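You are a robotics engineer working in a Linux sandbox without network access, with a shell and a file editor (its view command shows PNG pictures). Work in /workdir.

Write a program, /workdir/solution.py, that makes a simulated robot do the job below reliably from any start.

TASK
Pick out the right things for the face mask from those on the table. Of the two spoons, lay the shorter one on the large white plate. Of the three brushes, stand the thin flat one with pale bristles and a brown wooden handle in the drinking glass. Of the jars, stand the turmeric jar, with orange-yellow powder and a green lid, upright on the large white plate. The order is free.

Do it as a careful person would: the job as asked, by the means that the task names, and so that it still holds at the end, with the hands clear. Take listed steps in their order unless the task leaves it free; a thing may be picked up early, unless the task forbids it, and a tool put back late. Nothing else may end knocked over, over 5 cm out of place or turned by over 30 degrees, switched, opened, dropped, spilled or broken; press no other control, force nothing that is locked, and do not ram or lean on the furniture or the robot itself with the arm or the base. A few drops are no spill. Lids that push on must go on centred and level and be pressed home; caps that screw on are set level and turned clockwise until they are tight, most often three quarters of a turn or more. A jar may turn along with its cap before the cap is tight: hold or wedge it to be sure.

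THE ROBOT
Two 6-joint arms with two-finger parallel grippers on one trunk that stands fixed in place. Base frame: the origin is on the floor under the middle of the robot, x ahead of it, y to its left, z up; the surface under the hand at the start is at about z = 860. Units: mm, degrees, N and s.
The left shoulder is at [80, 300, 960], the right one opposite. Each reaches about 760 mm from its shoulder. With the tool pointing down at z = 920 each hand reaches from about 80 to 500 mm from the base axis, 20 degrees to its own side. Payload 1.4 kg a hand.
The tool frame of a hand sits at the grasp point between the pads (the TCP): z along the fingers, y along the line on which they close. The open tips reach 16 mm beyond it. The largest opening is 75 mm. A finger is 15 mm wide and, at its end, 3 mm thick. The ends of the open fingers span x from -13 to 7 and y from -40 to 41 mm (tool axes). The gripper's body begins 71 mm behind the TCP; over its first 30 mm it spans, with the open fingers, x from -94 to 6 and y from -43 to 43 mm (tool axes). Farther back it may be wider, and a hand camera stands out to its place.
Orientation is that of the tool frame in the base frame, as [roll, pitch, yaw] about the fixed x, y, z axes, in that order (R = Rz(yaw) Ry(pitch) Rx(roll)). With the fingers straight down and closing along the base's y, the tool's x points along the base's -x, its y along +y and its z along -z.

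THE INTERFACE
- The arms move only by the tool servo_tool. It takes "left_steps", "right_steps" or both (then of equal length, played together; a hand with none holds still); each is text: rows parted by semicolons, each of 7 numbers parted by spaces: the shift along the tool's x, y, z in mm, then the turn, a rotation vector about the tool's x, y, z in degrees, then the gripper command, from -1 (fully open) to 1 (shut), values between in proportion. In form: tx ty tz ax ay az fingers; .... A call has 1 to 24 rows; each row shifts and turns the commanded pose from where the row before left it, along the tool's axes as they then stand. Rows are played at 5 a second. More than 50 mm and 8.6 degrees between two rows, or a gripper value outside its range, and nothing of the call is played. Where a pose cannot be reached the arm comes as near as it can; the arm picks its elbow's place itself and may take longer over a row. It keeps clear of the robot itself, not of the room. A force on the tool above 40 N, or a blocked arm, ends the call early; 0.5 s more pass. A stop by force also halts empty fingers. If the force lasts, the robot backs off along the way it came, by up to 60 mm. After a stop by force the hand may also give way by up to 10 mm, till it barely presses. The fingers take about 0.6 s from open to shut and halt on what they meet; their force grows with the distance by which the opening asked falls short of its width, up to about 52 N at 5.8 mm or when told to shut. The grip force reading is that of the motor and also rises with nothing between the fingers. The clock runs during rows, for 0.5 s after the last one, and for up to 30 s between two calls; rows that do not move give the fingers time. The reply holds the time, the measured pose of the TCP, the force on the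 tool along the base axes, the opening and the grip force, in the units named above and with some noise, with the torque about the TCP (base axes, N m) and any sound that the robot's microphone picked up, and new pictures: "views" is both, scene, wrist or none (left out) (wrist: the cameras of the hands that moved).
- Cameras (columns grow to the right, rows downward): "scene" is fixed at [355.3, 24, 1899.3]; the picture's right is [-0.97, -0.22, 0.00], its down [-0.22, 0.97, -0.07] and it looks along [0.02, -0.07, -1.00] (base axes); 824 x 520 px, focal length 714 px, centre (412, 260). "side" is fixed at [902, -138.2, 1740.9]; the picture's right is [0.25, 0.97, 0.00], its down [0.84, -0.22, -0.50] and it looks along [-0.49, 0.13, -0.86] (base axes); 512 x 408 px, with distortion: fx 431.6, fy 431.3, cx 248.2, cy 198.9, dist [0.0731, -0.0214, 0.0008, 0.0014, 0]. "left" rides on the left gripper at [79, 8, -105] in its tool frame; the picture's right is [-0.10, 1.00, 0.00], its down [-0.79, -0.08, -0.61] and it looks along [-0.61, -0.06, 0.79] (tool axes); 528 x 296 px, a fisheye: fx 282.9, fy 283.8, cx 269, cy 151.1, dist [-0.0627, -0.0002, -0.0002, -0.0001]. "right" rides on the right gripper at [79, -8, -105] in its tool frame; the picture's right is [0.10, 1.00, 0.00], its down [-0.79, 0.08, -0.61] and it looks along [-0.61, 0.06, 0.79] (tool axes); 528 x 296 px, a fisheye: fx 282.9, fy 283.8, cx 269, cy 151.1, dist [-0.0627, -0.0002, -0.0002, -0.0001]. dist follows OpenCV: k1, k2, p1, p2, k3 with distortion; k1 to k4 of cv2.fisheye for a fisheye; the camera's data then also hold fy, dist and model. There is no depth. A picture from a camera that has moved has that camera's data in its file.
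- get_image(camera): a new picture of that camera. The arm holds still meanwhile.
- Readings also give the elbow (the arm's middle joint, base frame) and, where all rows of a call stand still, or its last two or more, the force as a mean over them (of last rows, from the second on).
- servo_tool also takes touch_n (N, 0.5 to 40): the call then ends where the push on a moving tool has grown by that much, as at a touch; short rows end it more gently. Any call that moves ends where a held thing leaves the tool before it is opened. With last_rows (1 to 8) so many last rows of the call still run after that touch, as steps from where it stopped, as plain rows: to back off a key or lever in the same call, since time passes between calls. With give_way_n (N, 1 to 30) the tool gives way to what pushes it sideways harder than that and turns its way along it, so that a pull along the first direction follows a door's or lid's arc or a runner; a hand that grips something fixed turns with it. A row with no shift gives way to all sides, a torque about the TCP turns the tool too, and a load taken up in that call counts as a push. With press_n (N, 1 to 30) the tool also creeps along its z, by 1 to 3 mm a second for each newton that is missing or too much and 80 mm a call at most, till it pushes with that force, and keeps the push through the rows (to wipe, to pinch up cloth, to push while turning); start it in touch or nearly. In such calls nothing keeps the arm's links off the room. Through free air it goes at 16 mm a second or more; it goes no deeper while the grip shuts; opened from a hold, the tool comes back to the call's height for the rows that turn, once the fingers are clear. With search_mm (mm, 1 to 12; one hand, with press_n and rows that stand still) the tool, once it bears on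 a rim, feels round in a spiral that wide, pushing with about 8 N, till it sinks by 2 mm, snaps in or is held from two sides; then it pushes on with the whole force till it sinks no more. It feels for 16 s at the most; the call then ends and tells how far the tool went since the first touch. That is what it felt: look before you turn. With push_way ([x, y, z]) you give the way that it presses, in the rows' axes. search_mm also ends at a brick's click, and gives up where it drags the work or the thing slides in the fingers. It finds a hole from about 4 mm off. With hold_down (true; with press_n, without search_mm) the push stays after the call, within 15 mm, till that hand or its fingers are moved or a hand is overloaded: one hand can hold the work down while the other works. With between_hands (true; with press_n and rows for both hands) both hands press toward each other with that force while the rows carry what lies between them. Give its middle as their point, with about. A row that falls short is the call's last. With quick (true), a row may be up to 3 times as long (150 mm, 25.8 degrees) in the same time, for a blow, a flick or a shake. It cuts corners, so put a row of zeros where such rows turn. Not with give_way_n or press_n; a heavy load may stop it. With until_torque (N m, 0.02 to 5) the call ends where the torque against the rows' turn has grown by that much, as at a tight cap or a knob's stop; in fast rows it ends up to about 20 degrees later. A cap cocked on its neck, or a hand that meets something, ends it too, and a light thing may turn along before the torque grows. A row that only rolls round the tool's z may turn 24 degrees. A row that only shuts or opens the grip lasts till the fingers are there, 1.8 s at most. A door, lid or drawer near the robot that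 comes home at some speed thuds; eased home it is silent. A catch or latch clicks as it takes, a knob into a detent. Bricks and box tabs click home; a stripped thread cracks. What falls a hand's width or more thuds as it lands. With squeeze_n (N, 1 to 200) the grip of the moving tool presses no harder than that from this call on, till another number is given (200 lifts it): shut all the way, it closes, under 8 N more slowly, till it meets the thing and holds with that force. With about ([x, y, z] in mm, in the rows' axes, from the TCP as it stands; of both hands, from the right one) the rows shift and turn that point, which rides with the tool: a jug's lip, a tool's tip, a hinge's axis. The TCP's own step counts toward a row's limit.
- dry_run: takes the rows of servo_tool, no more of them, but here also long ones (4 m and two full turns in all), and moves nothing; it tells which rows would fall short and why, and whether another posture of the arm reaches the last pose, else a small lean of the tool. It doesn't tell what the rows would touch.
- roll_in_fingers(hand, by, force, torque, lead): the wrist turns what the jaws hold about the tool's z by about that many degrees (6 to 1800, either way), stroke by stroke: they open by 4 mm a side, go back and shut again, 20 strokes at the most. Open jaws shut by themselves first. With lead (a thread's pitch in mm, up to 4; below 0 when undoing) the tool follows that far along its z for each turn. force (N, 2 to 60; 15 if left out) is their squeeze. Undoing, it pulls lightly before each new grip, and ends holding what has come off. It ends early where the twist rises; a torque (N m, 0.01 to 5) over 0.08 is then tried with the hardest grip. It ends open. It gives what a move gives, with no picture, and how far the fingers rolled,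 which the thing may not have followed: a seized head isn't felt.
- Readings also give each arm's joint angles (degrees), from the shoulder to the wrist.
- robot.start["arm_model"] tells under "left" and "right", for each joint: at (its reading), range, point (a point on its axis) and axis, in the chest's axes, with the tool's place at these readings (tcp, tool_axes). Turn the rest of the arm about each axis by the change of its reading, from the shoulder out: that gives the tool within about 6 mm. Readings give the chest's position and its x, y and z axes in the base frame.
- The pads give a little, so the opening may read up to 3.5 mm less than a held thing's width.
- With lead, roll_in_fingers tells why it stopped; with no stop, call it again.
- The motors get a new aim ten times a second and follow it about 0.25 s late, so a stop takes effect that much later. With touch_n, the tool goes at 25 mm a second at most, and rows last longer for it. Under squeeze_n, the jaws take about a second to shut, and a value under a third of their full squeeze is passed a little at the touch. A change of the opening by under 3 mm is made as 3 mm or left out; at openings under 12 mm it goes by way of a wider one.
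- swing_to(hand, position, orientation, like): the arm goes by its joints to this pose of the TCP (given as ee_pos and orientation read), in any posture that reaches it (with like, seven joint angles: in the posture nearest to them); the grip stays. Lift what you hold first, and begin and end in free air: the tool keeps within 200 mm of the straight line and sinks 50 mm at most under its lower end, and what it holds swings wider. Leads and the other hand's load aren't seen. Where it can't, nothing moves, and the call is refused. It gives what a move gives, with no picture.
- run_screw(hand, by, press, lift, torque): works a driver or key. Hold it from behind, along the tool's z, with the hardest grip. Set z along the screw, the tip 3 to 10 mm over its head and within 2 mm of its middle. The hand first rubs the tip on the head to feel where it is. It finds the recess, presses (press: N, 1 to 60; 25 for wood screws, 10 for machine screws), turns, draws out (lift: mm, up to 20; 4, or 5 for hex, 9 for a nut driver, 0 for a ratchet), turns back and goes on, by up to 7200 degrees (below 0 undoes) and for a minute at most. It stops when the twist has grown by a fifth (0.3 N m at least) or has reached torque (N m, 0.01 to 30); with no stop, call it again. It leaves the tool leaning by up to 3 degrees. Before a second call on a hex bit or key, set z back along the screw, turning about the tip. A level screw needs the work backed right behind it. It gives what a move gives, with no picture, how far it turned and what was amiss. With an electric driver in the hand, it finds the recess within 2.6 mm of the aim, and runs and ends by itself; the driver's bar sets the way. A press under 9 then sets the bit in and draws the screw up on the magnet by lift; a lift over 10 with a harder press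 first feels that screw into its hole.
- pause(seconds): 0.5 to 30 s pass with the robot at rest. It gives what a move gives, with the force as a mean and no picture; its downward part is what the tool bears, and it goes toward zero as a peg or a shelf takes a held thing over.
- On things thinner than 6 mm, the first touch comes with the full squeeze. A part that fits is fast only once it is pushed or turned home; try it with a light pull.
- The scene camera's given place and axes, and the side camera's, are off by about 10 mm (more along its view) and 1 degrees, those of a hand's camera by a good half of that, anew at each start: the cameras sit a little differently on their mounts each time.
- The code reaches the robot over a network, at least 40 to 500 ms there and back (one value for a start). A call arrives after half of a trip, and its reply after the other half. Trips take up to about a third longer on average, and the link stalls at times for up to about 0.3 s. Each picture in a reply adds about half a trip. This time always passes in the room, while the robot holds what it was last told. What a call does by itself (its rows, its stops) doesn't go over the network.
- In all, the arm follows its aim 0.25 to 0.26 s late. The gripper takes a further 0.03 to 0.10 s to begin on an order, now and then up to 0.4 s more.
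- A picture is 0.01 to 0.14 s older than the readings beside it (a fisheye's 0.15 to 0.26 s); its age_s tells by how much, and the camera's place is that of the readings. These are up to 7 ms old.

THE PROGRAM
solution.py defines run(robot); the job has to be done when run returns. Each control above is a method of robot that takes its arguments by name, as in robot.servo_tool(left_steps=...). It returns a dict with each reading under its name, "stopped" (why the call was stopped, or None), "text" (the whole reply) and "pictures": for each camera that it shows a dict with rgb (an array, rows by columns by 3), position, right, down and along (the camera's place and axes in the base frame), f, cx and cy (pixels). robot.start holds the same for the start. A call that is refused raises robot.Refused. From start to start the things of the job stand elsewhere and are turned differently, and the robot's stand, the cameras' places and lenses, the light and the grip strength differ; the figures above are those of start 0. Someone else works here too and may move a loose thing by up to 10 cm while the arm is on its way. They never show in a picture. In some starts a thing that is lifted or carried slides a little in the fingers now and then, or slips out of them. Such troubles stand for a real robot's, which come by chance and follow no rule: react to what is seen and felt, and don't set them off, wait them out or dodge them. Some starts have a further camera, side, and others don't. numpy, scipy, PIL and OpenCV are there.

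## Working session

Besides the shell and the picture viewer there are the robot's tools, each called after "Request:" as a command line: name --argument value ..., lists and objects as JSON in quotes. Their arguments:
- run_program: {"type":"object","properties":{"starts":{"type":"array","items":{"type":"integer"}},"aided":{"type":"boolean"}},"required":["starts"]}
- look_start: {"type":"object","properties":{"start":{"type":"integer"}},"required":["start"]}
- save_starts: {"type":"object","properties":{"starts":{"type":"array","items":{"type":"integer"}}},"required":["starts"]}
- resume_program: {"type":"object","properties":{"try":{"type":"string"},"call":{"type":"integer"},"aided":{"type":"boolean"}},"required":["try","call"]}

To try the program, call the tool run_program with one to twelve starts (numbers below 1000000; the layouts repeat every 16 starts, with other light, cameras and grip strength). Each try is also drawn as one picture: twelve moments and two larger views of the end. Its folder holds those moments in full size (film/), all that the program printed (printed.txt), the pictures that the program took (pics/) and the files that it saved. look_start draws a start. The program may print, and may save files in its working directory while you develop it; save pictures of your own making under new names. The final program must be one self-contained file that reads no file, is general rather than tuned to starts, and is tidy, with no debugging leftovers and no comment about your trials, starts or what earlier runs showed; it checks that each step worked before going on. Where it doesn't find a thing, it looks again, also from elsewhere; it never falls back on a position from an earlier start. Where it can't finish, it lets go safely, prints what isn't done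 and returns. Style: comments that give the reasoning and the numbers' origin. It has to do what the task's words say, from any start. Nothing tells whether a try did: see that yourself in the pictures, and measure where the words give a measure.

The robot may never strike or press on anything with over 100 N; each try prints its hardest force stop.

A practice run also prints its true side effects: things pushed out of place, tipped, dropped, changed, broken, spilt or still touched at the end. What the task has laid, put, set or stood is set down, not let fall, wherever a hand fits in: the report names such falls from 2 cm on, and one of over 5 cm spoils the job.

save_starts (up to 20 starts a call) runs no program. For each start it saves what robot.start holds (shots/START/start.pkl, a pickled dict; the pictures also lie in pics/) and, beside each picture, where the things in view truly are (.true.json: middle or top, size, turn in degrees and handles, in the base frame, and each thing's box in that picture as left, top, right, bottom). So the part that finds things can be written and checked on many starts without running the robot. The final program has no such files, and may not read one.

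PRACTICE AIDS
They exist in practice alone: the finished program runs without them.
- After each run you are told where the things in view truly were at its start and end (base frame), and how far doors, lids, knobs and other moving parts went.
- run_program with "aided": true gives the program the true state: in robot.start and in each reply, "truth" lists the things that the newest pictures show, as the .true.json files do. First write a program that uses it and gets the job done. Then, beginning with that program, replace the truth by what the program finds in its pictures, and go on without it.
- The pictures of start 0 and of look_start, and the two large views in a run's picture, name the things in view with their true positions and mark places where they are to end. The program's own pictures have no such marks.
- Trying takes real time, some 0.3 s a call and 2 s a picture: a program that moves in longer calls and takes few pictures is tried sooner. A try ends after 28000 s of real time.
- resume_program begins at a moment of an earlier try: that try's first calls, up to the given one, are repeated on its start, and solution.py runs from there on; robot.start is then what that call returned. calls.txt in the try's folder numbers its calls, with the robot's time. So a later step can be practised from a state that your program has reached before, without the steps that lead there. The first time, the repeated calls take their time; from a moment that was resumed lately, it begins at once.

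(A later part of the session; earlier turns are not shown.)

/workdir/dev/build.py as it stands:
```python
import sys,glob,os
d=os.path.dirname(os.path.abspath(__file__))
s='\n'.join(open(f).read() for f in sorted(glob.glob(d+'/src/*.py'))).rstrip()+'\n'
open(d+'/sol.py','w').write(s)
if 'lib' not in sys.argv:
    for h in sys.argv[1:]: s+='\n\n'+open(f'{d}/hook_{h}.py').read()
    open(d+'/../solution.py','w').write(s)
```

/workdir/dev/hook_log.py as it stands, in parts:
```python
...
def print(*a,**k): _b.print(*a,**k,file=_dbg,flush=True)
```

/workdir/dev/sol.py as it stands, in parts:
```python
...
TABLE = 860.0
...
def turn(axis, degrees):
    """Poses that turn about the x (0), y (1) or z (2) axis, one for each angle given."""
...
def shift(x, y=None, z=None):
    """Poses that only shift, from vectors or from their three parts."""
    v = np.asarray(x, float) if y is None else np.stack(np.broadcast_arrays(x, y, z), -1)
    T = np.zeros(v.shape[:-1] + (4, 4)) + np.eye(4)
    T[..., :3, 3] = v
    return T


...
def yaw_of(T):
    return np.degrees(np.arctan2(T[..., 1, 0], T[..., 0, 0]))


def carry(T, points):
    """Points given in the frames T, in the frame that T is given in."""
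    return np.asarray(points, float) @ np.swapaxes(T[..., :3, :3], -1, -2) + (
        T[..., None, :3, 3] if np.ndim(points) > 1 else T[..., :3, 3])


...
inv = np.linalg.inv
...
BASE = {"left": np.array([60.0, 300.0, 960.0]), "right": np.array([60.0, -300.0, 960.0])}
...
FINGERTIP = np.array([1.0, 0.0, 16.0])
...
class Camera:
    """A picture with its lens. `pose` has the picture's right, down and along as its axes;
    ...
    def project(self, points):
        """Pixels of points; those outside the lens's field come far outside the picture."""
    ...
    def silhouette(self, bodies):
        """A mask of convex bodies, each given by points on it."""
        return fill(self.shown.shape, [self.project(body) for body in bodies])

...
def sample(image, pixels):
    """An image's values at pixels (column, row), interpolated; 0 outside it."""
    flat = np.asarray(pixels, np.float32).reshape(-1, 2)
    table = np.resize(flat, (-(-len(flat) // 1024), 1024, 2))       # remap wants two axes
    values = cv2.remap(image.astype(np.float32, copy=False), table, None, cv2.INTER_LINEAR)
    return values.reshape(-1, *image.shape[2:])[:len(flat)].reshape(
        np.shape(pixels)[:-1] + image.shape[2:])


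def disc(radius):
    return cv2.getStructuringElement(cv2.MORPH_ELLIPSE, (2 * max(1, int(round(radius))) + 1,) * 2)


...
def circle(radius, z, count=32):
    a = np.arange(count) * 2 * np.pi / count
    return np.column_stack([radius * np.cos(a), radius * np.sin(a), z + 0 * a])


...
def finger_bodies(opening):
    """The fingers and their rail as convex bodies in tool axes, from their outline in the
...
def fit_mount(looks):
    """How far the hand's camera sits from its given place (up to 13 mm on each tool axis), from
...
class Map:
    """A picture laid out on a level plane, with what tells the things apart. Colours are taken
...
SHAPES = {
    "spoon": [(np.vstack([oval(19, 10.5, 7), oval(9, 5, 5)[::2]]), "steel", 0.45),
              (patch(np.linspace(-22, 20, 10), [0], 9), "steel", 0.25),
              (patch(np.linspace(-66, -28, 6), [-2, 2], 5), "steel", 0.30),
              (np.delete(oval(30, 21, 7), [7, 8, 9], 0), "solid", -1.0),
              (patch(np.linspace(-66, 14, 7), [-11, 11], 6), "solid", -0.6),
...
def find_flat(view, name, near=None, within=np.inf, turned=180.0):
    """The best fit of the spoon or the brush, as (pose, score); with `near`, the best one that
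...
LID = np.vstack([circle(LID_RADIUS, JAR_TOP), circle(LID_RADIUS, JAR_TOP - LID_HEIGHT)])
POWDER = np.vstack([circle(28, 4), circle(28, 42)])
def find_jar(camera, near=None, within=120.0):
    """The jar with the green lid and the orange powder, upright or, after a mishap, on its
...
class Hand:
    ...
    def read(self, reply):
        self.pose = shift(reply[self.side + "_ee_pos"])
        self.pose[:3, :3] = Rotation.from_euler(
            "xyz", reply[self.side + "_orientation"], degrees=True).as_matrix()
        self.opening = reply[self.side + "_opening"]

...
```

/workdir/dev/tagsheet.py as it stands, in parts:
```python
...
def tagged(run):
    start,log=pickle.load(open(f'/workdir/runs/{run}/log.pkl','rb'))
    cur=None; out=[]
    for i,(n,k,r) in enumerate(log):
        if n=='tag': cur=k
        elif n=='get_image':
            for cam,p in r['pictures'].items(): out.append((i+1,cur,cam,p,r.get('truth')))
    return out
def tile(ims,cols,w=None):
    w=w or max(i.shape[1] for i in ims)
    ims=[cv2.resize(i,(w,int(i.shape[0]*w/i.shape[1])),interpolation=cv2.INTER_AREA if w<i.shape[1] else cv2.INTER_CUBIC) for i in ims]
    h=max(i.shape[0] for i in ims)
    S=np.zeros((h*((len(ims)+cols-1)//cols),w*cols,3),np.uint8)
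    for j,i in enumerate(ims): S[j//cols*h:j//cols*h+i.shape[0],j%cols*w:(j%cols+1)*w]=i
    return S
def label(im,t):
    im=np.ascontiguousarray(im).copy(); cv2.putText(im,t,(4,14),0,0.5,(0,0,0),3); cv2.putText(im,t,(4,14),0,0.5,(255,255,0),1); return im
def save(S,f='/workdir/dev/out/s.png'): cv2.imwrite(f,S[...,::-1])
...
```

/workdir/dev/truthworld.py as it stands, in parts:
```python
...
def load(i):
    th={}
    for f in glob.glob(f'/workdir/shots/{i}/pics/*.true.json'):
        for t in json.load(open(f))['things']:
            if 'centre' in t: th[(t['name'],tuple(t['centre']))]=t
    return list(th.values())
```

```bash
cd /workdir/dev; for f in truthworld.py tagsheet.py tlog.py tscene.py vdata.py showlog.py tplan.py; do echo "## $f"; cat $f; done; ls ../runs; df -h /workdir | tail -1
```

```text
## truthworld.py
import json,glob,pickle
from sol import *
NAMES={'mask brush':'brush','teaspoon':'spoon','turmeric jar':'jar','tumbler':'glass','plate':'plate'}
class TW:
    def __init__(s,truth):
        s.things={}; s.clutter=[]
        for t in truth:
            if t['name'] in NAMES: s.things[NAMES[t['name']]]=shift(*t['centre'][:2],t['foot_top_z'][0] if t['foot_top_z'][0]>862 else 860)@turn(2,t['yaw'])
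            if t['name']=='small glass bowl': b=np.array(t['centre'][:2])
        s.edge=b[0]-350
        s.clutter=np.array([[*(b+[60,-500]),0,31,956]]+[[*(b+[-120+k,-650]),0,r,860+2*r] for k,r in ((-80,6),(-60,6),(-40,7),(-20,7),(0,7),(20,8),(45,12),(70,16))]+[[*(b+[100,-280+k]),0,8,875] for k in range(-90,91,15)]+[[*b,0,50,909]])
    def posts(s,but=None): return np.concatenate([s.clutter]+[posts_of(n,T) for n,T in s.things.items() if n!=but])
    def on_plate(s,n): return n in s.things and norm((s.things[n]-s.things['plate'])[:2,3])<85
    def table_under(s,p): return p[...,0]-s.edge
    def room(s,p): return np.minimum(p[...,0]-s.edge, norm(p[...,:2]-s.things['plate'][:2,3])-111)
def load(i):
    th={}
    for f in glob.glob(f'/workdir/shots/{i}/pics/*.true.json'):
        for t in json.load(open(f))['things']:
            if 'centre' in t: th[(t['name'],tuple(t['centre']))]=t
    return list(th.values())
## tagsheet.py
import sys,pickle,numpy as np,cv2
def tagged(run):
    start,log=pickle.load(open(f'/workdir/runs/{run}/log.pkl','rb'))
    cur=None; out=[]
    for i,(n,k,r) in enumerate(log):
        if n=='tag': cur=k
        elif n=='get_image':
            for cam,p in r['pictures'].items(): out.append((i+1,cur,cam,p,r.get('truth')))
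    return out
def tile(ims,cols,w=None):
    w=w or max(i.shape[1] for i in ims)
    ims=[cv2.resize(i,(w,int(i.shape[0]*w/i.shape[1])),interpolation=cv2.INTER_AREA if w<i.shape[1] else cv2.INTER_CUBIC) for i in ims]
    h=max(i.shape[0] for i in ims)
    S=np.zeros((h*((len(ims)+cols-1)//cols),w*cols,3),np.uint8)
    for j,i in enumerate(ims): S[j//cols*h:j//cols*h+i.shape[0],j%cols*w:(j%cols+1)*w]=i
    return S
def label(im,t):
    im=np.ascontiguousarray(im).copy(); cv2.putText(im,t,(4,14),0,0.5,(0,0,0),3); cv2.putText(im,t,(4,14),0,0.5,(255,255,0),1); return im
def save(S,f='/workdir/dev/out/s.png'): cv2.imwrite(f,S[...,::-1])
if __name__=='__main__':
    run=sys.argv[1]; a,b=int(sys.argv[2]),int(sys.argv[3]); cams=sys.argv[4] if len(sys.argv)>4 else 'left right'
    ims=[label(p['rgb'],f"{i} {t['tag']} {t.get('name','')}") for i,t,cam,p,_ in tagged(run) if a<=i<=b and cam in cams]
    save(tile(ims,3,528))
## tlog.py
"""detectors on logged runs"""
import sys,time,glob
from sol import *; from tagsheet import *
np.set_printoptions(suppress=True,precision=1,linewidth=200)
NM={'brush':'mask brush','spoon':'teaspoon','glass':'tumbler','plate':'plate','jar':'turmeric jar'}
for run in sorted(glob.glob('/workdir/runs/'+sys.argv[1])):
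    run=run.split('/')[-1]; k=0
    for i,t,cam,p,tr in tagged(run):
        if t['tag']!='survey' or cam!=sys.argv[2]: continue
        k+=1
        if k==1: continue
        C=Camera(p); t0=time.time(); M=Map(C,(240,-620),(1000,620),1.5)
        R={'plate':find_plate(M),'glass':find_glass(M),'spoon':find_flat(M,'spoon'),'brush':find_flat(M,'brush'),'jar':find_jar(C)}
        line=f'{run[-8:]} {i:3d} {time.time()-t0:.1f}s'; e0=0
        for n,(T,q) in R.items():
            th=[x for x in tr if x['name']==NM[n]]
            if not th or T is None: line+=f' | {n[0]} {q:.2f} ?'; continue
            e=T[:2,3]-th[0]['centre'][:2]
            if n=='plate': e0=e; line+=f' | {q:.2f} {e[0]:4.0f}{e[1]:4.0f}'; continue
            e=e-e0; dy=(yaw_of(T)-th[0]['yaw']+180)%360-180; fl=n in('spoon','brush')
            line+=f' | {n[0]} {q:5.2f}{e[0]:5.0f}{e[1]:5.0f}'+(f'{dy:5.0f}' if fl else '')+('^' if n=='brush' and 40<th[0]['tilt']<140 and th[0]['centre'][2]>900 else '*' if norm(e)>25 or (fl and abs(dy)>10) else ' ')
            if n=='jar': line+=f' z{T[2,3]-860:.0f}'
        print(line,flush=True)
## tscene.py
import sys,time
from sol import *; from vdata import *; from tagsheet import tile,label,save
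np.set_printoptions(suppress=True,precision=1,linewidth=200)
NM={'brush':'mask brush','spoon':'teaspoon','glass':'tumbler','plate':'plate'}
for i in range(int(sys.argv[1]),int(sys.argv[2])):
    s,tr=shot(i); C=Camera(s['pictures']['scene']); t=time.time(); M=Map(C,(260,-620),(900,620),1.5)
    R={'plate':find_plate(M),'glass':find_glass(M),'spoon':find_flat(M,'spoon'),'brush':find_flat(M,'brush')}
    line=f'{i:2d} {time.time()-t:.1f}s'
    for n,(T,q) in R.items():
        th=[x for x in tr if x['name']==NM[n]]
        if not th or T is None: line+=f' | {n} {q:.2f} ?'; continue
        e=T[:2,3]-th[0]['centre'][:2]
        if n=='plate': e0=e; line+=f' | {q:.2f} {e[0]:4.0f}{e[1]:4.0f}'; continue
        e=e-e0; dy=(yaw_of(T)-th[0]['yaw']+180)%360-180
        line+=f' | {n[0]} {q:5.2f} {e[0]:5.0f}{e[1]:5.0f}'+(f'{dy:5.0f}' if n!='glass' else '')+(' *' if norm(e)>25 or (n!='glass' and abs(dy)>10) else '  ')
    print(line,flush=True)
## vdata.py
import pickle,glob,json,os,numpy as np
def shot(i):
    s=pickle.load(open(f'/workdir/shots/{i}/start.pkl','rb')); th={}
    for f in glob.glob(f'/workdir/shots/{i}/pics/*.true.json'):
        for t in json.load(open(f))['things']:
            if 'centre' in t: th[(t['name'],tuple(t['centre']))]=t
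    return s,list(th.values())
## showlog.py
import sys,pickle,numpy as np
np.set_printoptions(suppress=True,precision=1,linewidth=200)
start,log=pickle.load(open(f'/workdir/runs/{sys.argv[1]}/log.pkl','rb'))
a,b=int(sys.argv[2]),int(sys.argv[3])
for i,(n,k,r) in enumerate(log):
    if not a<=i+1<=b: continue
    if n=='tag': print(i+1,'TAG',k['tag'],k.get('name','')); continue
    if n=='servo_tool':
        side='left' if 'left_steps' in k else 'right'
        rows=np.array([[float(v) for v in x.split()] for x in k[side+'_steps'].split(';')])
        print(i+1,side[0],f't{r["t"]:.1f}',len(rows),'sum',rows[:,:3].sum(0),'g%.2f'%rows[-1,6],'pos',np.array(r[side+'_ee_pos']),np.array(r[side+'_orientation']),'F',np.array(r[side+'_ft_force']),'op',r[side+'_opening'],r[side+'_gripper_force'],r['stopped'] or '')
## tplan.py
from truthworld import *; import time
def desc(G): return f"flip{int(G[1,1]<0)} lean{np.degrees(np.arcsin(-G[2,0])):.0f}"
for i in range(16):
    w=TW(load(i)); out=f'{i:2d} '
    for name in ('spoon','jar','brush','brush'):
        t=time.time(); p=choose_plan(w,name)
        if p is None: out+=f'| {name} NONE '; break
        pl=p.places_of(w); r,k=best_place(p.side,name,p.grasp,pl,w.posts(but=name)); st=p.places_of is not GOAL_PLACES[name]
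        G=w.things[name]@p.grasp; Tp=pl.rest[k]@p.grasp
        out+=f"| {name}{'*' if st else ''} {p.side[0]} {p.cost:.2f}/{r:.2f} l{np.degrees(np.arcsin(-p.grasp[2,0])):.0f} r{inverse(p.side,G)[0][5]:.0f} t{np.degrees(np.arccos(-Tp[2,2])):.0f} {time.time()-t:.0f}s "
        w.things[name]=pl.rest[k]
        if name=='brush' and not st: break
    print(out,flush=True)
002_start0
003_start0
003_start3
003_start9
004_start0
004_start3
004_start9
005_start0
006_start0
006_start1
007_start2
007_start3
007_start4
007_start5
007_start6
007_start7
007_start8
007_start9
008_start6
008_start8
/dev/vda        252G  2.6G   79G   4% /
```

View /workdir/start0/pics/000_scene.png

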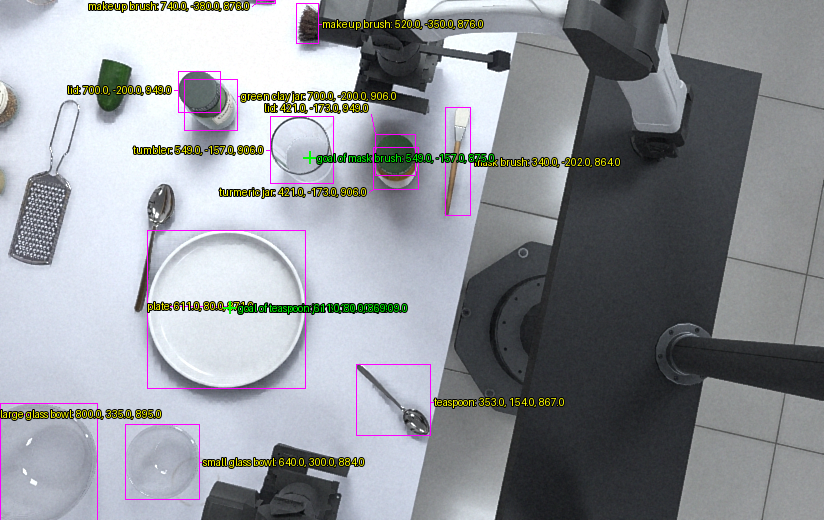

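```bash
cd /workdir/dev; python3 - <<'E'
import re
s=open('src/20_vision.py').read()
s=s.replace('''    table = np.resize(flat, (-(-len(flat) // 1024), 1024, 2))       # remap wants two axes
''','''    table = np.resize(flat, (len(flat) // 1024 + 1, 1024, 2))       # remap wants two axes
''')
open('src/20_vision.py','w').write(s)
E
python3 build.py lib; python3 -c "
from sol import *
print(sample(np.ones((5,5)),np.zeros((0,2))).shape)"
python3 tagsheet.py 007_start2 0 400; cat ../runs/007_start2/dbg.txt | cut -c1-200
```

```text
(0,)
  14 far spoon true [435.0, 230.0, 867.0] -82.0 0 [860.0, 874.0] expected [435. 230. 865.] -82 open 75.0
  17 near spoon true [458.0, 138.0, 867.0] -82.0 0 [860.0, 874.0] expected [435. 230. 865.] -82 open 42.0
touch True [ 1.9 -0.9  5. ]
  26 at spoon true [458.0, 138.0, 867.0] -82.0 0 [860.0, 874.0] expected [458. 138. 865.] -82 open 42.0
grip spoon 5.1
  29 held spoon true [458.0, 138.0, 867.0] -82.0 1 [860.0, 874.0] expected [458. 138. 865.] -82 open 5.1
  34 lifted spoon true [446.0, 139.0, 896.0] -82.0 1 [888.0, 904.0] expected [458. 138. 865.] -82 open 5.1
arrived [-0.2  2.5 16.6] slack 34.89074152690574 31.722521992142163
  40 above spoon true [678.0, 48.0, 900.0] 51.0 42 [882.0, 918.0] expected [674.1  43.1 910.1] 48 open 5.1
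touch True [ 4.2 -2.6  9.2]
  47 down spoon true [693.0, 42.0, 877.0] 51.0 44 [858.0, 895.0] expected [686.1  43.1 876.1] 48 open 5.1
  51 open spoon true [697.0, 39.0, 873.0] 50.0 13 [863.0, 884.0] expected [686.1  43.1 876.1] 48 open 27.9
  54 left spoon true [697.0, 39.0, 873.0] 50.0 13 [863.0, 884.0] expected [686.1  43.1 876.1] 48 open 27.9
  62 far jar true [419.0, -41.0, 906.0] 173.0 0 [860.0, 953.0] expected [419. -41. 906.] 173 open 75.0
  66 near jar true [419.0, -41.0, 906.0] 173.0 0 [860.0, 953.0] expected [419. -41. 906.] 173 open 75.0
  71 at jar true [419.0, -41.0, 906.0] 174.0 0 [860.0, 953.0] expected [419. -41. 906.] 173 open 75.0
grip jar 60.3
  74 held jar true [422.0, -37.0, 907.0] 175.0 0 [860.0, 953.0] expected [419. -41. 906.] 174 open 60.3
  80 lifted jar true [411.0, -38.0, 943.0] 174.0 3 [894.0, 991.0] expected [419. -41. 906.] 174 open 60.3
arrived [-10.6   2.8  -4.1] slack 44.86810524031614 46.043695854409634
  88 above jar true [623.0, 73.0, 942.0] -156.0 4 [893.0, 992.0] expected [624.  74. 946.] -160 open 59.4
touch True [ 4.  -1.8  0.9]
  98 down jar true [638.0, 72.0, 913.0] -156.0 2 [865.0, 961.0] expected [636.  74. 912.] -160 open 59.4
  102 open jar true [636.0, 73.0, 912.0] -156.0 0 [866.0, 959.0] expected [636.  74. 912.] -160 open 75.0
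  105 left jar true [636.0, 73.0, 912.0] -156.0 0 [866.0, 959.0] expected [636.  74. 912.] -160 open 75.0
  113 far brush true [495.0, -198.0, 864.0] 150.0 0 [859.0, 869.0] expected [ 495. -198.  865.] 150 open 75.0
  117 near brush true [495.0, -198.0, 864.0] 150.0 0 [859.0, 869.0] expected [ 495. -198.  865.] 150 open 42.0
touch True [ 0.2  0.  -0.4]
  126 at brush true [495.0, -198.0, 864.0] 150.0 0 [859.0, 869.0] expected [ 495. -198.  865.] 150 open 42.0
grip brush 5.7
  129 held brush true [493.0, -203.0, 864.0] 148.0 1 [859.0, 869.0] expected [ 495. -198.  865.] 150 open 5.7
  134 lifted brush true [481.0, -202.0, 897.0] 148.0 3 [890.0, 903.0] expected [ 495. -198.  865.] 150 open 5.7
arrived [ 0.3 -2.3  3.7] slack 58.83416234455636 68.5060969831033
  140 above brush true [466.0, -178.0, 896.0] -93.0 4 [888.0, 905.0] expected [ 468. -180.  899.] -90 open 5.7
touch True [ 0.8  0.3 -1.3]
  151 down brush true [480.0, -176.0, 864.0] -92.0 5 [858.0, 870.0] expected [ 480. -180.  865.] -90 open 5.7
  155 open brush true [480.0, -176.0, 864.0] -92.0 0 [859.0, 869.0] expected [ 480. -180.  865.] -90 open 30.6
  158 left brush true [480.0, -176.0, 864.0] -92.0 0 [859.0, 869.0] expected [ 480. -180.  865.] -90 open 30.9
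  166 far brush true [480.0, -176.0, 864.0] -92.0 0 [859.0, 869.0] expected [ 480. -176.  865.] -92 open 75.0
  172 near brush true [480.0, -176.0, 864.0] -92.0 0 [859.0, 869.0] expected [ 480. -176.  865.] -92 open 42.0
touch True [ 0.1 -0.2 -0.8]
  181 at brush true [480.0, -176.0, 864.0] -92.0 0 [859.0, 869.0] expected [ 480. -176.  865.] -92 open 42.0
grip brush 8.4
  184 held brush true [479.0, -175.0, 864.0] -95.0 3 [859.0, 870.0] expected [ 480. -176.  865.] -92 open 8.4
  189 lifted brush true [467.0, -177.0, 896.0] -94.0 9 [889.0, 902.0] expected [ 480. -176.  865.] -92 open 8.1
arrived [1.2 1.7 0.9] slack 81.28206200311308 129.77994155008798
  193 above brush true [668.0, -208.0, 1062.0] -1.0 82 [981.0, 1143.0] expected [ 670.6 -213.6 1053.5] 15 open 8.1
touch True [  1.8  -0.3 -10.2]
  206 down brush true [662.0, -212.0, 952.0] -4.0 83 [871.0, 1033.0] expected [ 663.7 -215.5  951.5] 15 open 6.0
  210 open brush true [679.0, -215.0, 938.0] -4.0 61 [868.0, 1008.0] expected [ 663.7 -215.5  951.5] 15 open 30.9
  213 left brush true [679.0, -215.0, 938.0] -4.0 61 [868.0, 1008.0] expected [ 663.7 -215.5  951.5] 15 open 30.9
```

View /workdir/dev/out/s.png

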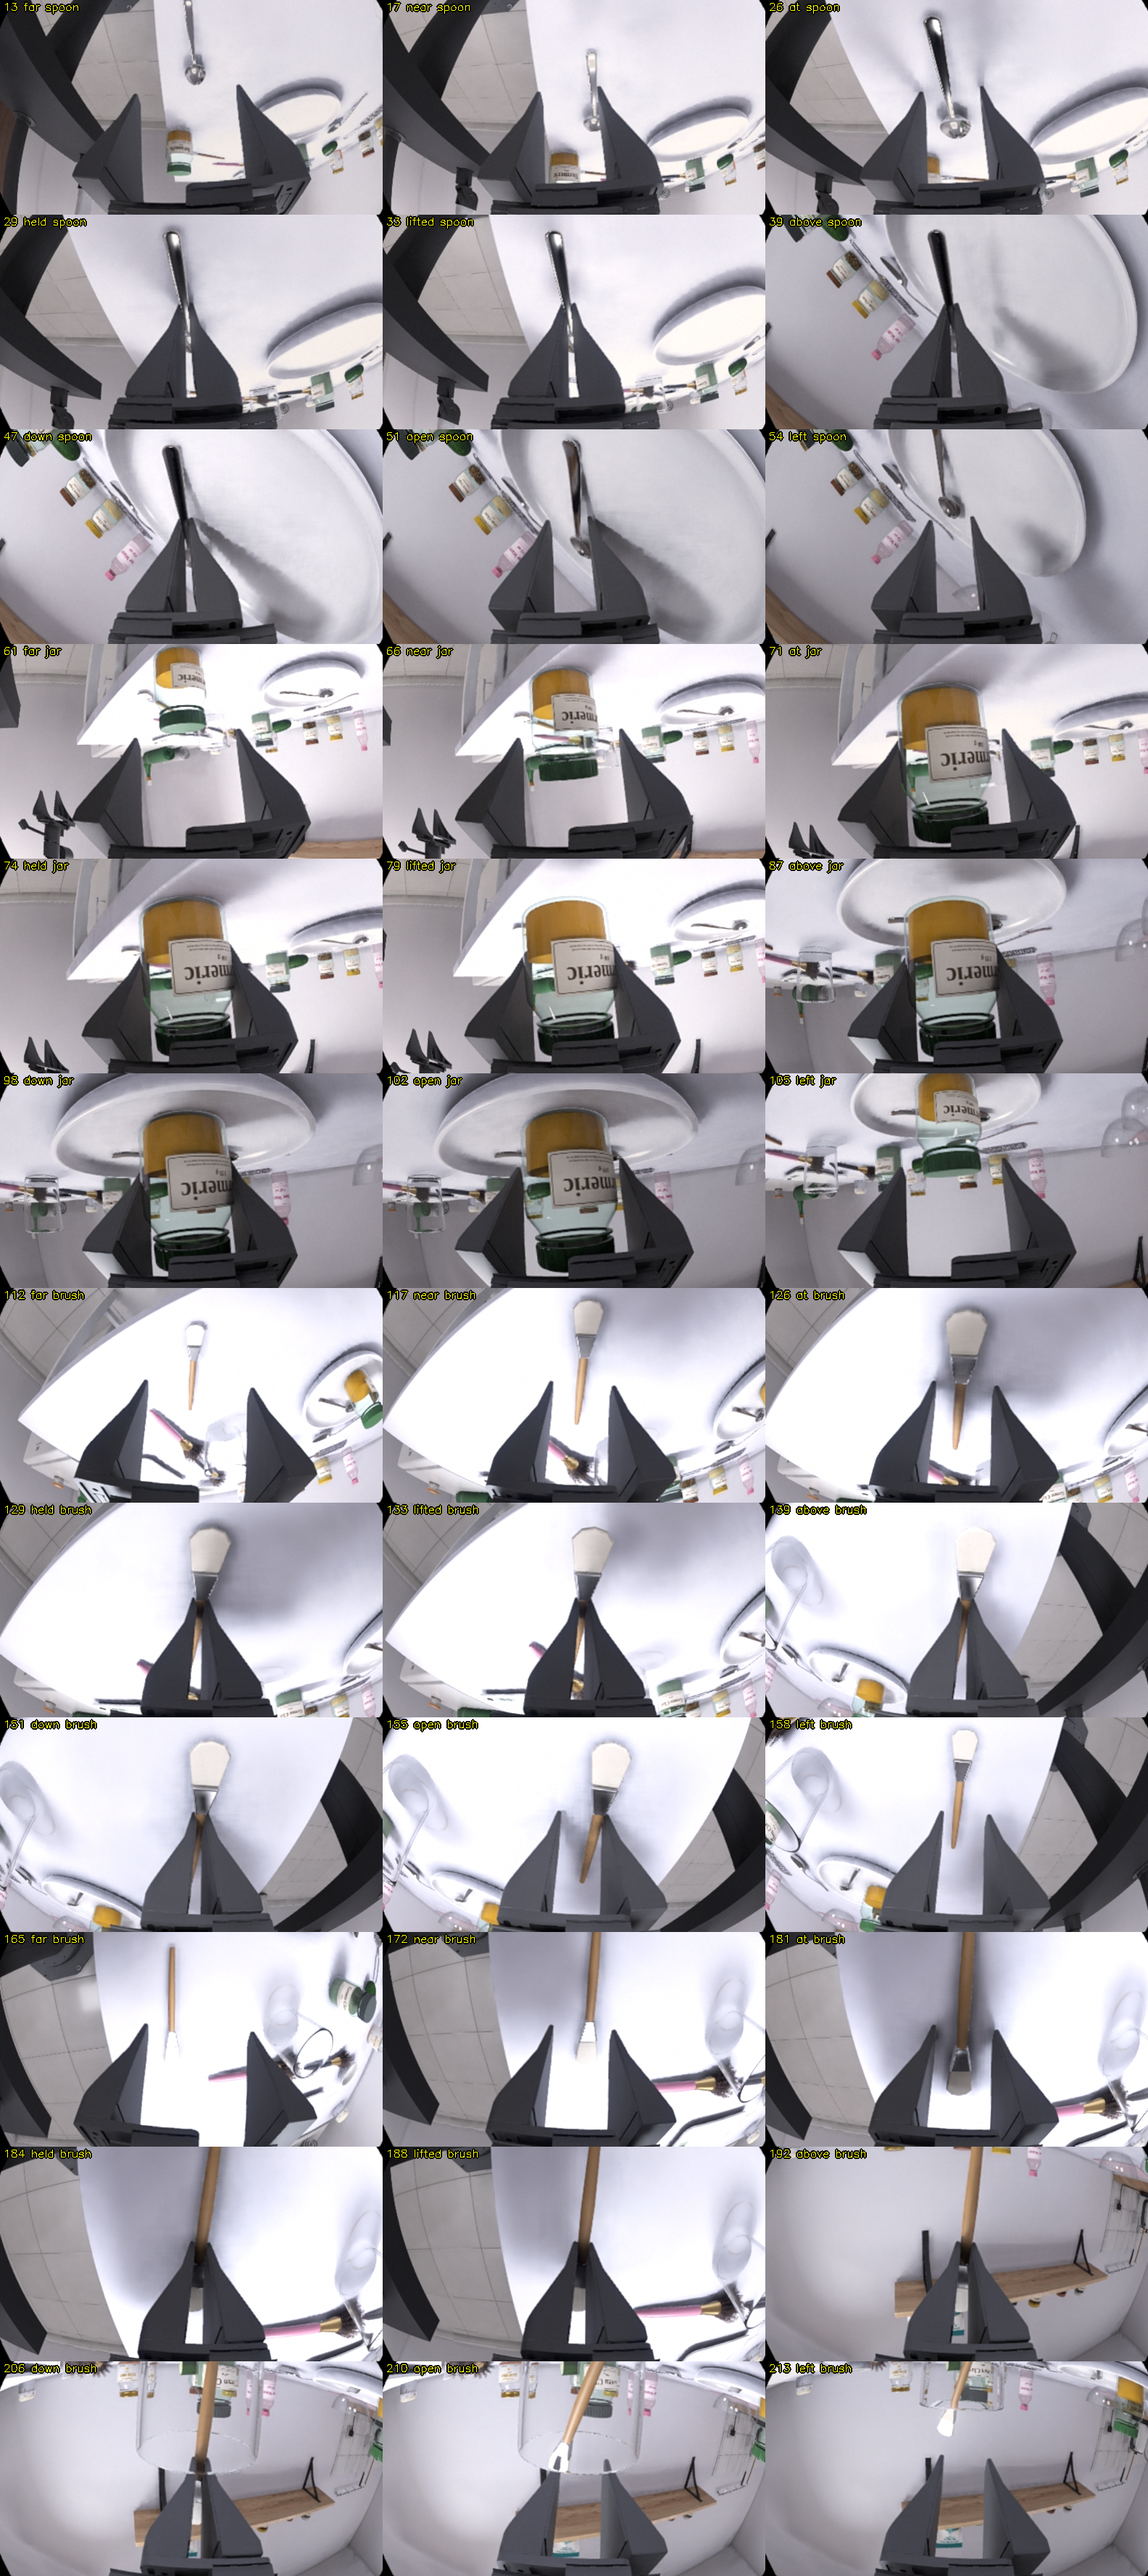

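```bash
cd /workdir/dev; cat > tmount.py <<'E'
import sys,time,glob,pickle
from sol import *; from tagsheet import *
np.set_printoptions(suppress=True,precision=1,linewidth=200)
def pose_of(r,side):
    T=shift(r[side+'_ee_pos']); T[:3,:3]=Rotation.from_euler('xyz',r[side+'_orientation'],degrees=True).as_matrix(); return T
ims=[]
for run in sorted(glob.glob('/workdir/runs/'+sys.argv[1])):
    start,log=pickle.load(open(run+'/log.pkl','rb')); run=run.split('/')[-1]
    for side in BASE:
        L=[(Camera(p),t['pose'],t['opening'],t['tag']) for i,t,cam,p,tr in tagged(run) if cam==side and t['tag'] in('far','near','at')]
        s=(Camera(start['pictures'][side]),pose_of(start,side),start[side+'_opening'])
        t0=time.time(); m0=fit_mount([s]); dt=time.time()-t0
        print(run[-6:],side[0],'start',m0,f'{dt:.1f}s',' '.join(f'{l[3][0]}{fit_mount([l[:3]]).round(0)}' for l in L[:6]), 'all',fit_mount([s]+[l[:3] for l in L]) if L else '')
        if L:
            C,P,o,_=L[1]; im=C.rgb.astype(np.uint8).copy()
            m=C.silhouette([carry(P,b-m0) for b in finger_bodies(o)])
            cv2.drawContours(im,cv2.findContours(m,cv2.RETR_LIST,cv2.CHAIN_APPROX_NONE)[0],-1,(255,0,0),1); ims.append(label(im,run+side))
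save(tile(ims[:12],3))
E
python3 tmount.py '00[67]*'
```

```text
start0 l start [-6.  3.  8.] 0.1s f[-6.  4.  8.] n[-8.  3. 12.] a[-6.  4.  6.] f[-6.  4.  8.] n[-6.  4.  9.] a[-5.  4.  8.] all [-6.   3.5  8. ]
start0 r start [ 1.5 -7.   3.5] 0.1s f[-0. -6.  3.] n[-2. -6.  6.] a[ 1. -6. -0.] all [-0.5 -6.5  3. ]
start1 l start [-10.  -2.  15.] 0.1s f[-9. -2. 13.] n[-12.  -2.  18.] a[-10.  -2.  16.] f[-10.  -1.  14.] n[-10.  -1.  15.] a[-10.  -1.  16.] all [-10.   -1.5  15. ]
start1 r start [-1.  -7.5 14. ] 0.1s f[-1. -8. 13.] n[-3. -7. 16.] a[-2. -7. 16.] f[-4. -7. 15.] n[-5. -6. 16.] a[-4. -7. 16.] all [-2.5 -7.  14.5]
start2 l start [ 3.5  5.5 -4. ] 0.1s f[ 4.  6. -4.] n[ 2.  6. -2.] a[ 2.  6. -0.] f[ 4.  6. -4.] n[ 4.  6. -2.] a[ 4.  6. -4.] all [ 4.   6.  -3.5]
start2 r start [ 6.  -5.5  2.5] 0.1s f[ 6. -6.  3.] n[ 4. -4.  6.] a[ 4. -5.  4.] f[ 6. -4.  2.] n[ 2. -4.  6.] a[ 4. -4.  3.] all [ 5.  -4.5  2. ]
start3 l start [-4.5 -4.  10.5] 0.1s f[-4. -6. 10.] n[-4. -6.  9.] a[-6. -5. 12.] f[-4. -6. 10.] n[-4. -5. 10.] a[-4. -6. 12.] all [-4.5 -5.  10.5]
start3 r start [0.5 0.  0.5] 0.1s f[ 0. -0.  1.] n[-1.  0.  3.] a[-0.  0.  3.] f[ 2. -2.  2.] n[ 1. -2.  2.] a[ 1. -2.  2.] all [-0.5 -0.5  3.5]
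start4 l start [ 6.  -3.5 -2. ] 0.1s f[ 7. -3. -4.] n[ 6. -3. -1.] a[ 5. -3.  0.] f[ 6. -3. -2.] n[ 8. -4. -3.] a[ 7. -3. -2.] all [ 6.5 -3.  -2. ]
start4 r start [-9.   1.5  6. ] 0.1s f[-2.  4.  0.] n[-6.  2.  6.] a[-6.  2.  4.] all [-7.   2.   6.5]
start5 l start [-3.  0.  9.] 0.1s f[-4.  1. 10.] n[-4.  1.  9.] a[-4.  1.  9.] f[-3.  0.  8.] n[-3. -0. 10.] a[-1. -1.  4.] all [-3.5  0.5  8. ]
start5 r start [ 8.  3. -1.] 0.1s f[ 8.  3. -2.] n[7. 3. 1.] a[6. 3. 1.] all [ 8.   3.  -1.5]
start6 l start [-5.5 -1.5  4. ] 0.1s f[-6. -2.  4.] n[-6. -2.  5.] a[-6. -1.  6.] all [-5.5 -1.5  4.5]
start6 r start [-7.  5.  5.] 0.2s f[-6.  4.  6.] n[-5.  4.  5.] a[-5.  4.  5.] f[-6.  6.  5.] n[-8.  5.  6.] a[-7.  5.  5.] all [-6.  5.  4.]
start7 l start [ 2.  -2.5 -2.5] 0.2s f[ 3. -2. -3.] n[ 2. -2. -1.] a[ 2. -2. -2.] f[ 3. -2. -2.] n[ 3. -2. -3.] a[ 3. -2. -2.] all [ 2.5 -2.  -2.5]
start7 r start [-6.  -3.5  5.5] 0.1s  all 
start8 l start [ 1.5 -1.   4.5] 0.1s f[ 2. -2.  4.] n[ 2. -2.  4.] a[ 1. -2.  7.] f[ 2. -1.  3.] n[ 2. -1.  3.] a[ 2. -1.  4.] all [ 2.  -1.5  4. ]
start8 r start [ 4.   0.  -4.5] 0.1s f[ 4. -1. -4.] n[ 2. -2. -2.] a[ 3. -2. -2.] all [ 3.5 -1.5 -3. ]
start9 l start [-2.   2.5  4.5] 0.1s f[-2.  4.  6.] n[-2.  4.  7.] a[-2.  4.  5.] f[-2.  4.  6.] n[-2.  4.  6.] a[-2.  4.  6.] all [-1.5  3.5  5.5]
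start9 r start [-1.5 -2.5  2.5] 0.1s f[-3. -0.  3.] n[-4. -1.  5.] a[-4. -1.  6.] f[-3. -0.  4.] n[-5.  0.  8.] a[-4. -0.  6.] all [-2.5 -1.   2. ]
```

View /workdir/dev/out/s.png

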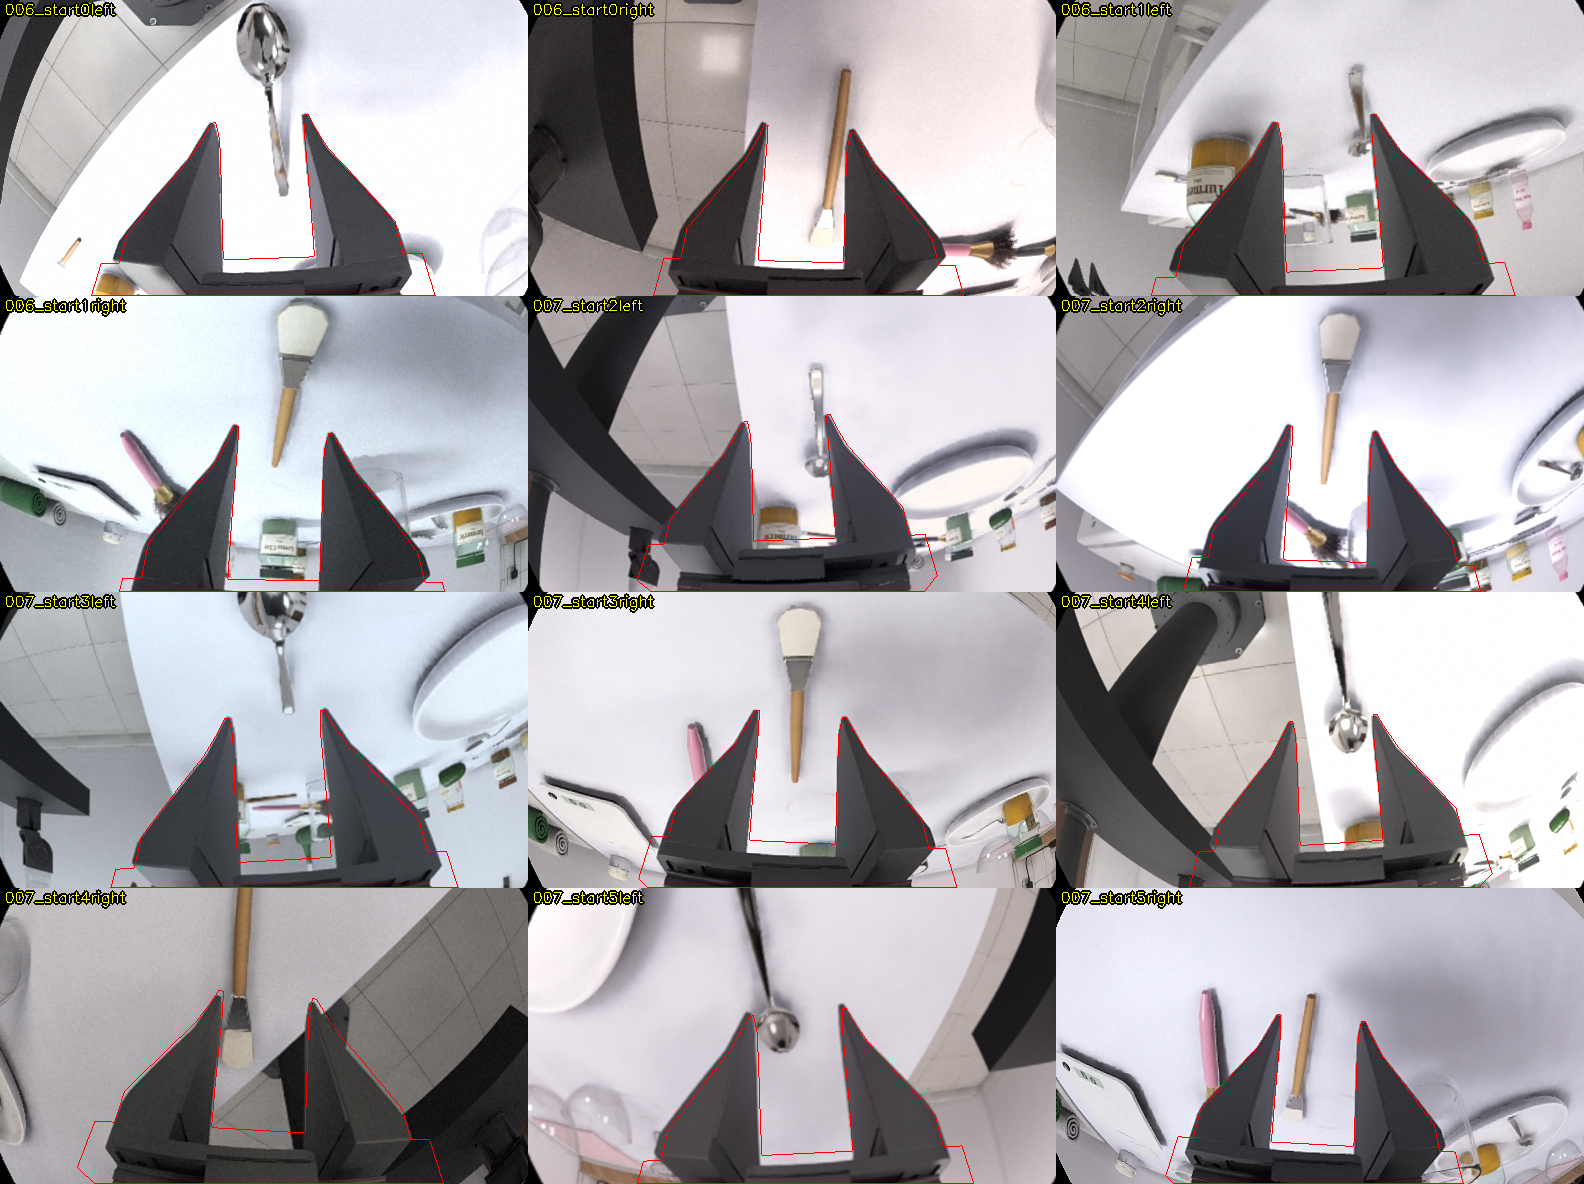

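```bash
cd /workdir/dev; cat > twrist.py <<'E'
import sys,time,glob,pickle
from sol import *; from tagsheet import *
np.set_printoptions(suppress=True,precision=1,linewidth=200)
NM={'brush':'mask brush','spoon':'teaspoon','jar':'turmeric jar'}
def pose_of(r,side):
    T=shift(r[side+'_ee_pos']); T[:3,:3]=Rotation.from_euler('xyz',r[side+'_orientation'],degrees=True).as_matrix(); return T
def hcam(p,P,o,m):
    C=Camera(p); C.pose=shift(P[:3,:3]@m)@C.pose
    C.shown*=1-cv2.dilate(C.silhouette([carry(P,b) for b in finger_bodies(o)]),disc(4))
    return C
def draw(C,name,T,col=(255,0,0),im=None):
    im=C.rgb.astype(np.uint8).copy() if im is None else im
    if T is None: return im
    if name=='jar':
        m=C.silhouette([carry(T,LID)])|C.silhouette([carry(T,POWDER)]); cv2.drawContours(im,cv2.findContours(m,cv2.RETR_LIST,cv2.CHAIN_APPROX_NONE)[0],-1,col,1)
    else:
        for pts,f,w in SHAPES[name]:
            for x,y in C.project(carry(T,pts)):
                if x>-100: cv2.circle(im,(int(round(x)),int(round(y))),1,col if w>0 else (0,0,255),-1)
    return im
if __name__=='__main__':
  ims=[]; name=sys.argv[2]
  for run in sorted(glob.glob('/workdir/runs/'+sys.argv[1])):
    start,log=pickle.load(open(run+'/log.pkl','rb')); run=run.split('/')[-1]
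    mount={side:fit_mount([(Camera(start['pictures'][side]),pose_of(start,side),start[side+'_opening'])]) for side in BASE}
    line=run[-6:]
    for i,t,cam,p,tr in tagged(run):
        if cam not in BASE or t['tag'] not in('far','near','at') or t['name']!=name: continue
        th=[x for x in tr if x['name']==NM[name]]
        if not th: line+=' | not in view'; continue
        C=hcam(p,t['pose'],t['opening'],mount[cam]); T0=t['T']; t0=time.time()
        table=TABLE if t['tag']!='at' or name=='jar' else carry(t['pose'],FINGERTIP)[2]
        if name=='jar': T,q=find_jar(C,T0)
        else:
            M=Map(C,T0[:2,3]-200,T0[:2,3]+200,1.0,table); T,q=find_flat(M,name,T0,130)
        if T is None: line+=f" | {t['tag'][0]} none"
        else:
            Tt=shift(*th[0]['centre'][:2],860)@turn(2,th[0]['yaw'] if name!='jar' else yaw_of(t['pose'])); e=carry(inv(Tt),T[:3,3]); dy=(yaw_of(T)-th[0]['yaw']+180)%360-180
            line+=f" | {t['tag'][0]} {q:.2f}{e[0]:4.0f}{e[1]:4.0f}{e[2]:4.0f}"+(f'{dy:5.0f}' if name!='jar' else '')
        if t['tag']=='at': print(line,f'{time.time()-t0:.1f}s'); line=run[-6:]
        ims.append(label(draw(C,name,T),f"{run[-6:]} {t['tag']} {q:.2f}")[:260,90:440])
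  a=int(sys.argv[3]) if len(sys.argv)>3 else 0
  save(tile(ims[a:a+30],6,300))
E
python3 twrist.py '00[67]*' spoon
```

```text
start0 | f 0.83   3  -2   0    2 | n 0.84   1  -0   0    2 | a 0.44  10  -1   1    3 0.1s
start1 | f 0.70  11  -5   0   -1 | n 0.44  -8  -3   0    6 | a 0.58 -29  -1   4    3 0.1s
start2 | f 0.89  16   2   0   -0 | n 0.21 -31  -5   0   -1 | a 0.57 -14  -1   5   -0 0.1s
start3 | f 0.44  -3   7   0    1 | n 0.50  -1   4   0    2 | a 0.72   9  -0   3    2 0.1s
start4 | f 0.96  -4  -5   0    4 | n 0.82  -7  -4   0    4 | a 0.79 -12  -2   0    3 0.2s
start5 | f 0.94 -13  -7   0    2 | n 0.82  -7  -4   0    4 | a 0.66 -17  -4   2    2 0.1s
start6 | f 0.93  -3  -2   0   -2 | n 0.83  -3   1   0   -1 | a 0.55  -8   3  -0    0 0.1s
start7 | f 0.98  -1   3   0   -2 | n 0.45   9   4   0   -0 | a 0.65 -11   3   1   -2 0.1s
start8 | f 0.63   9   0   0   -0 | n 0.54   8   1   0   -0 | a 0.71   2  -2  -0   -2 0.1s
start9 | f 0.66 -21  -8   0    6 | n 0.69 -26  -3   0    2 | a 0.29 -21 131  -2  -50 0.1s
start9 | f 0.68 -20  -6   0    2 | n 0.69 -26  -4   0    2 | a 0.18  -5   4  -2    4 0.1s
```

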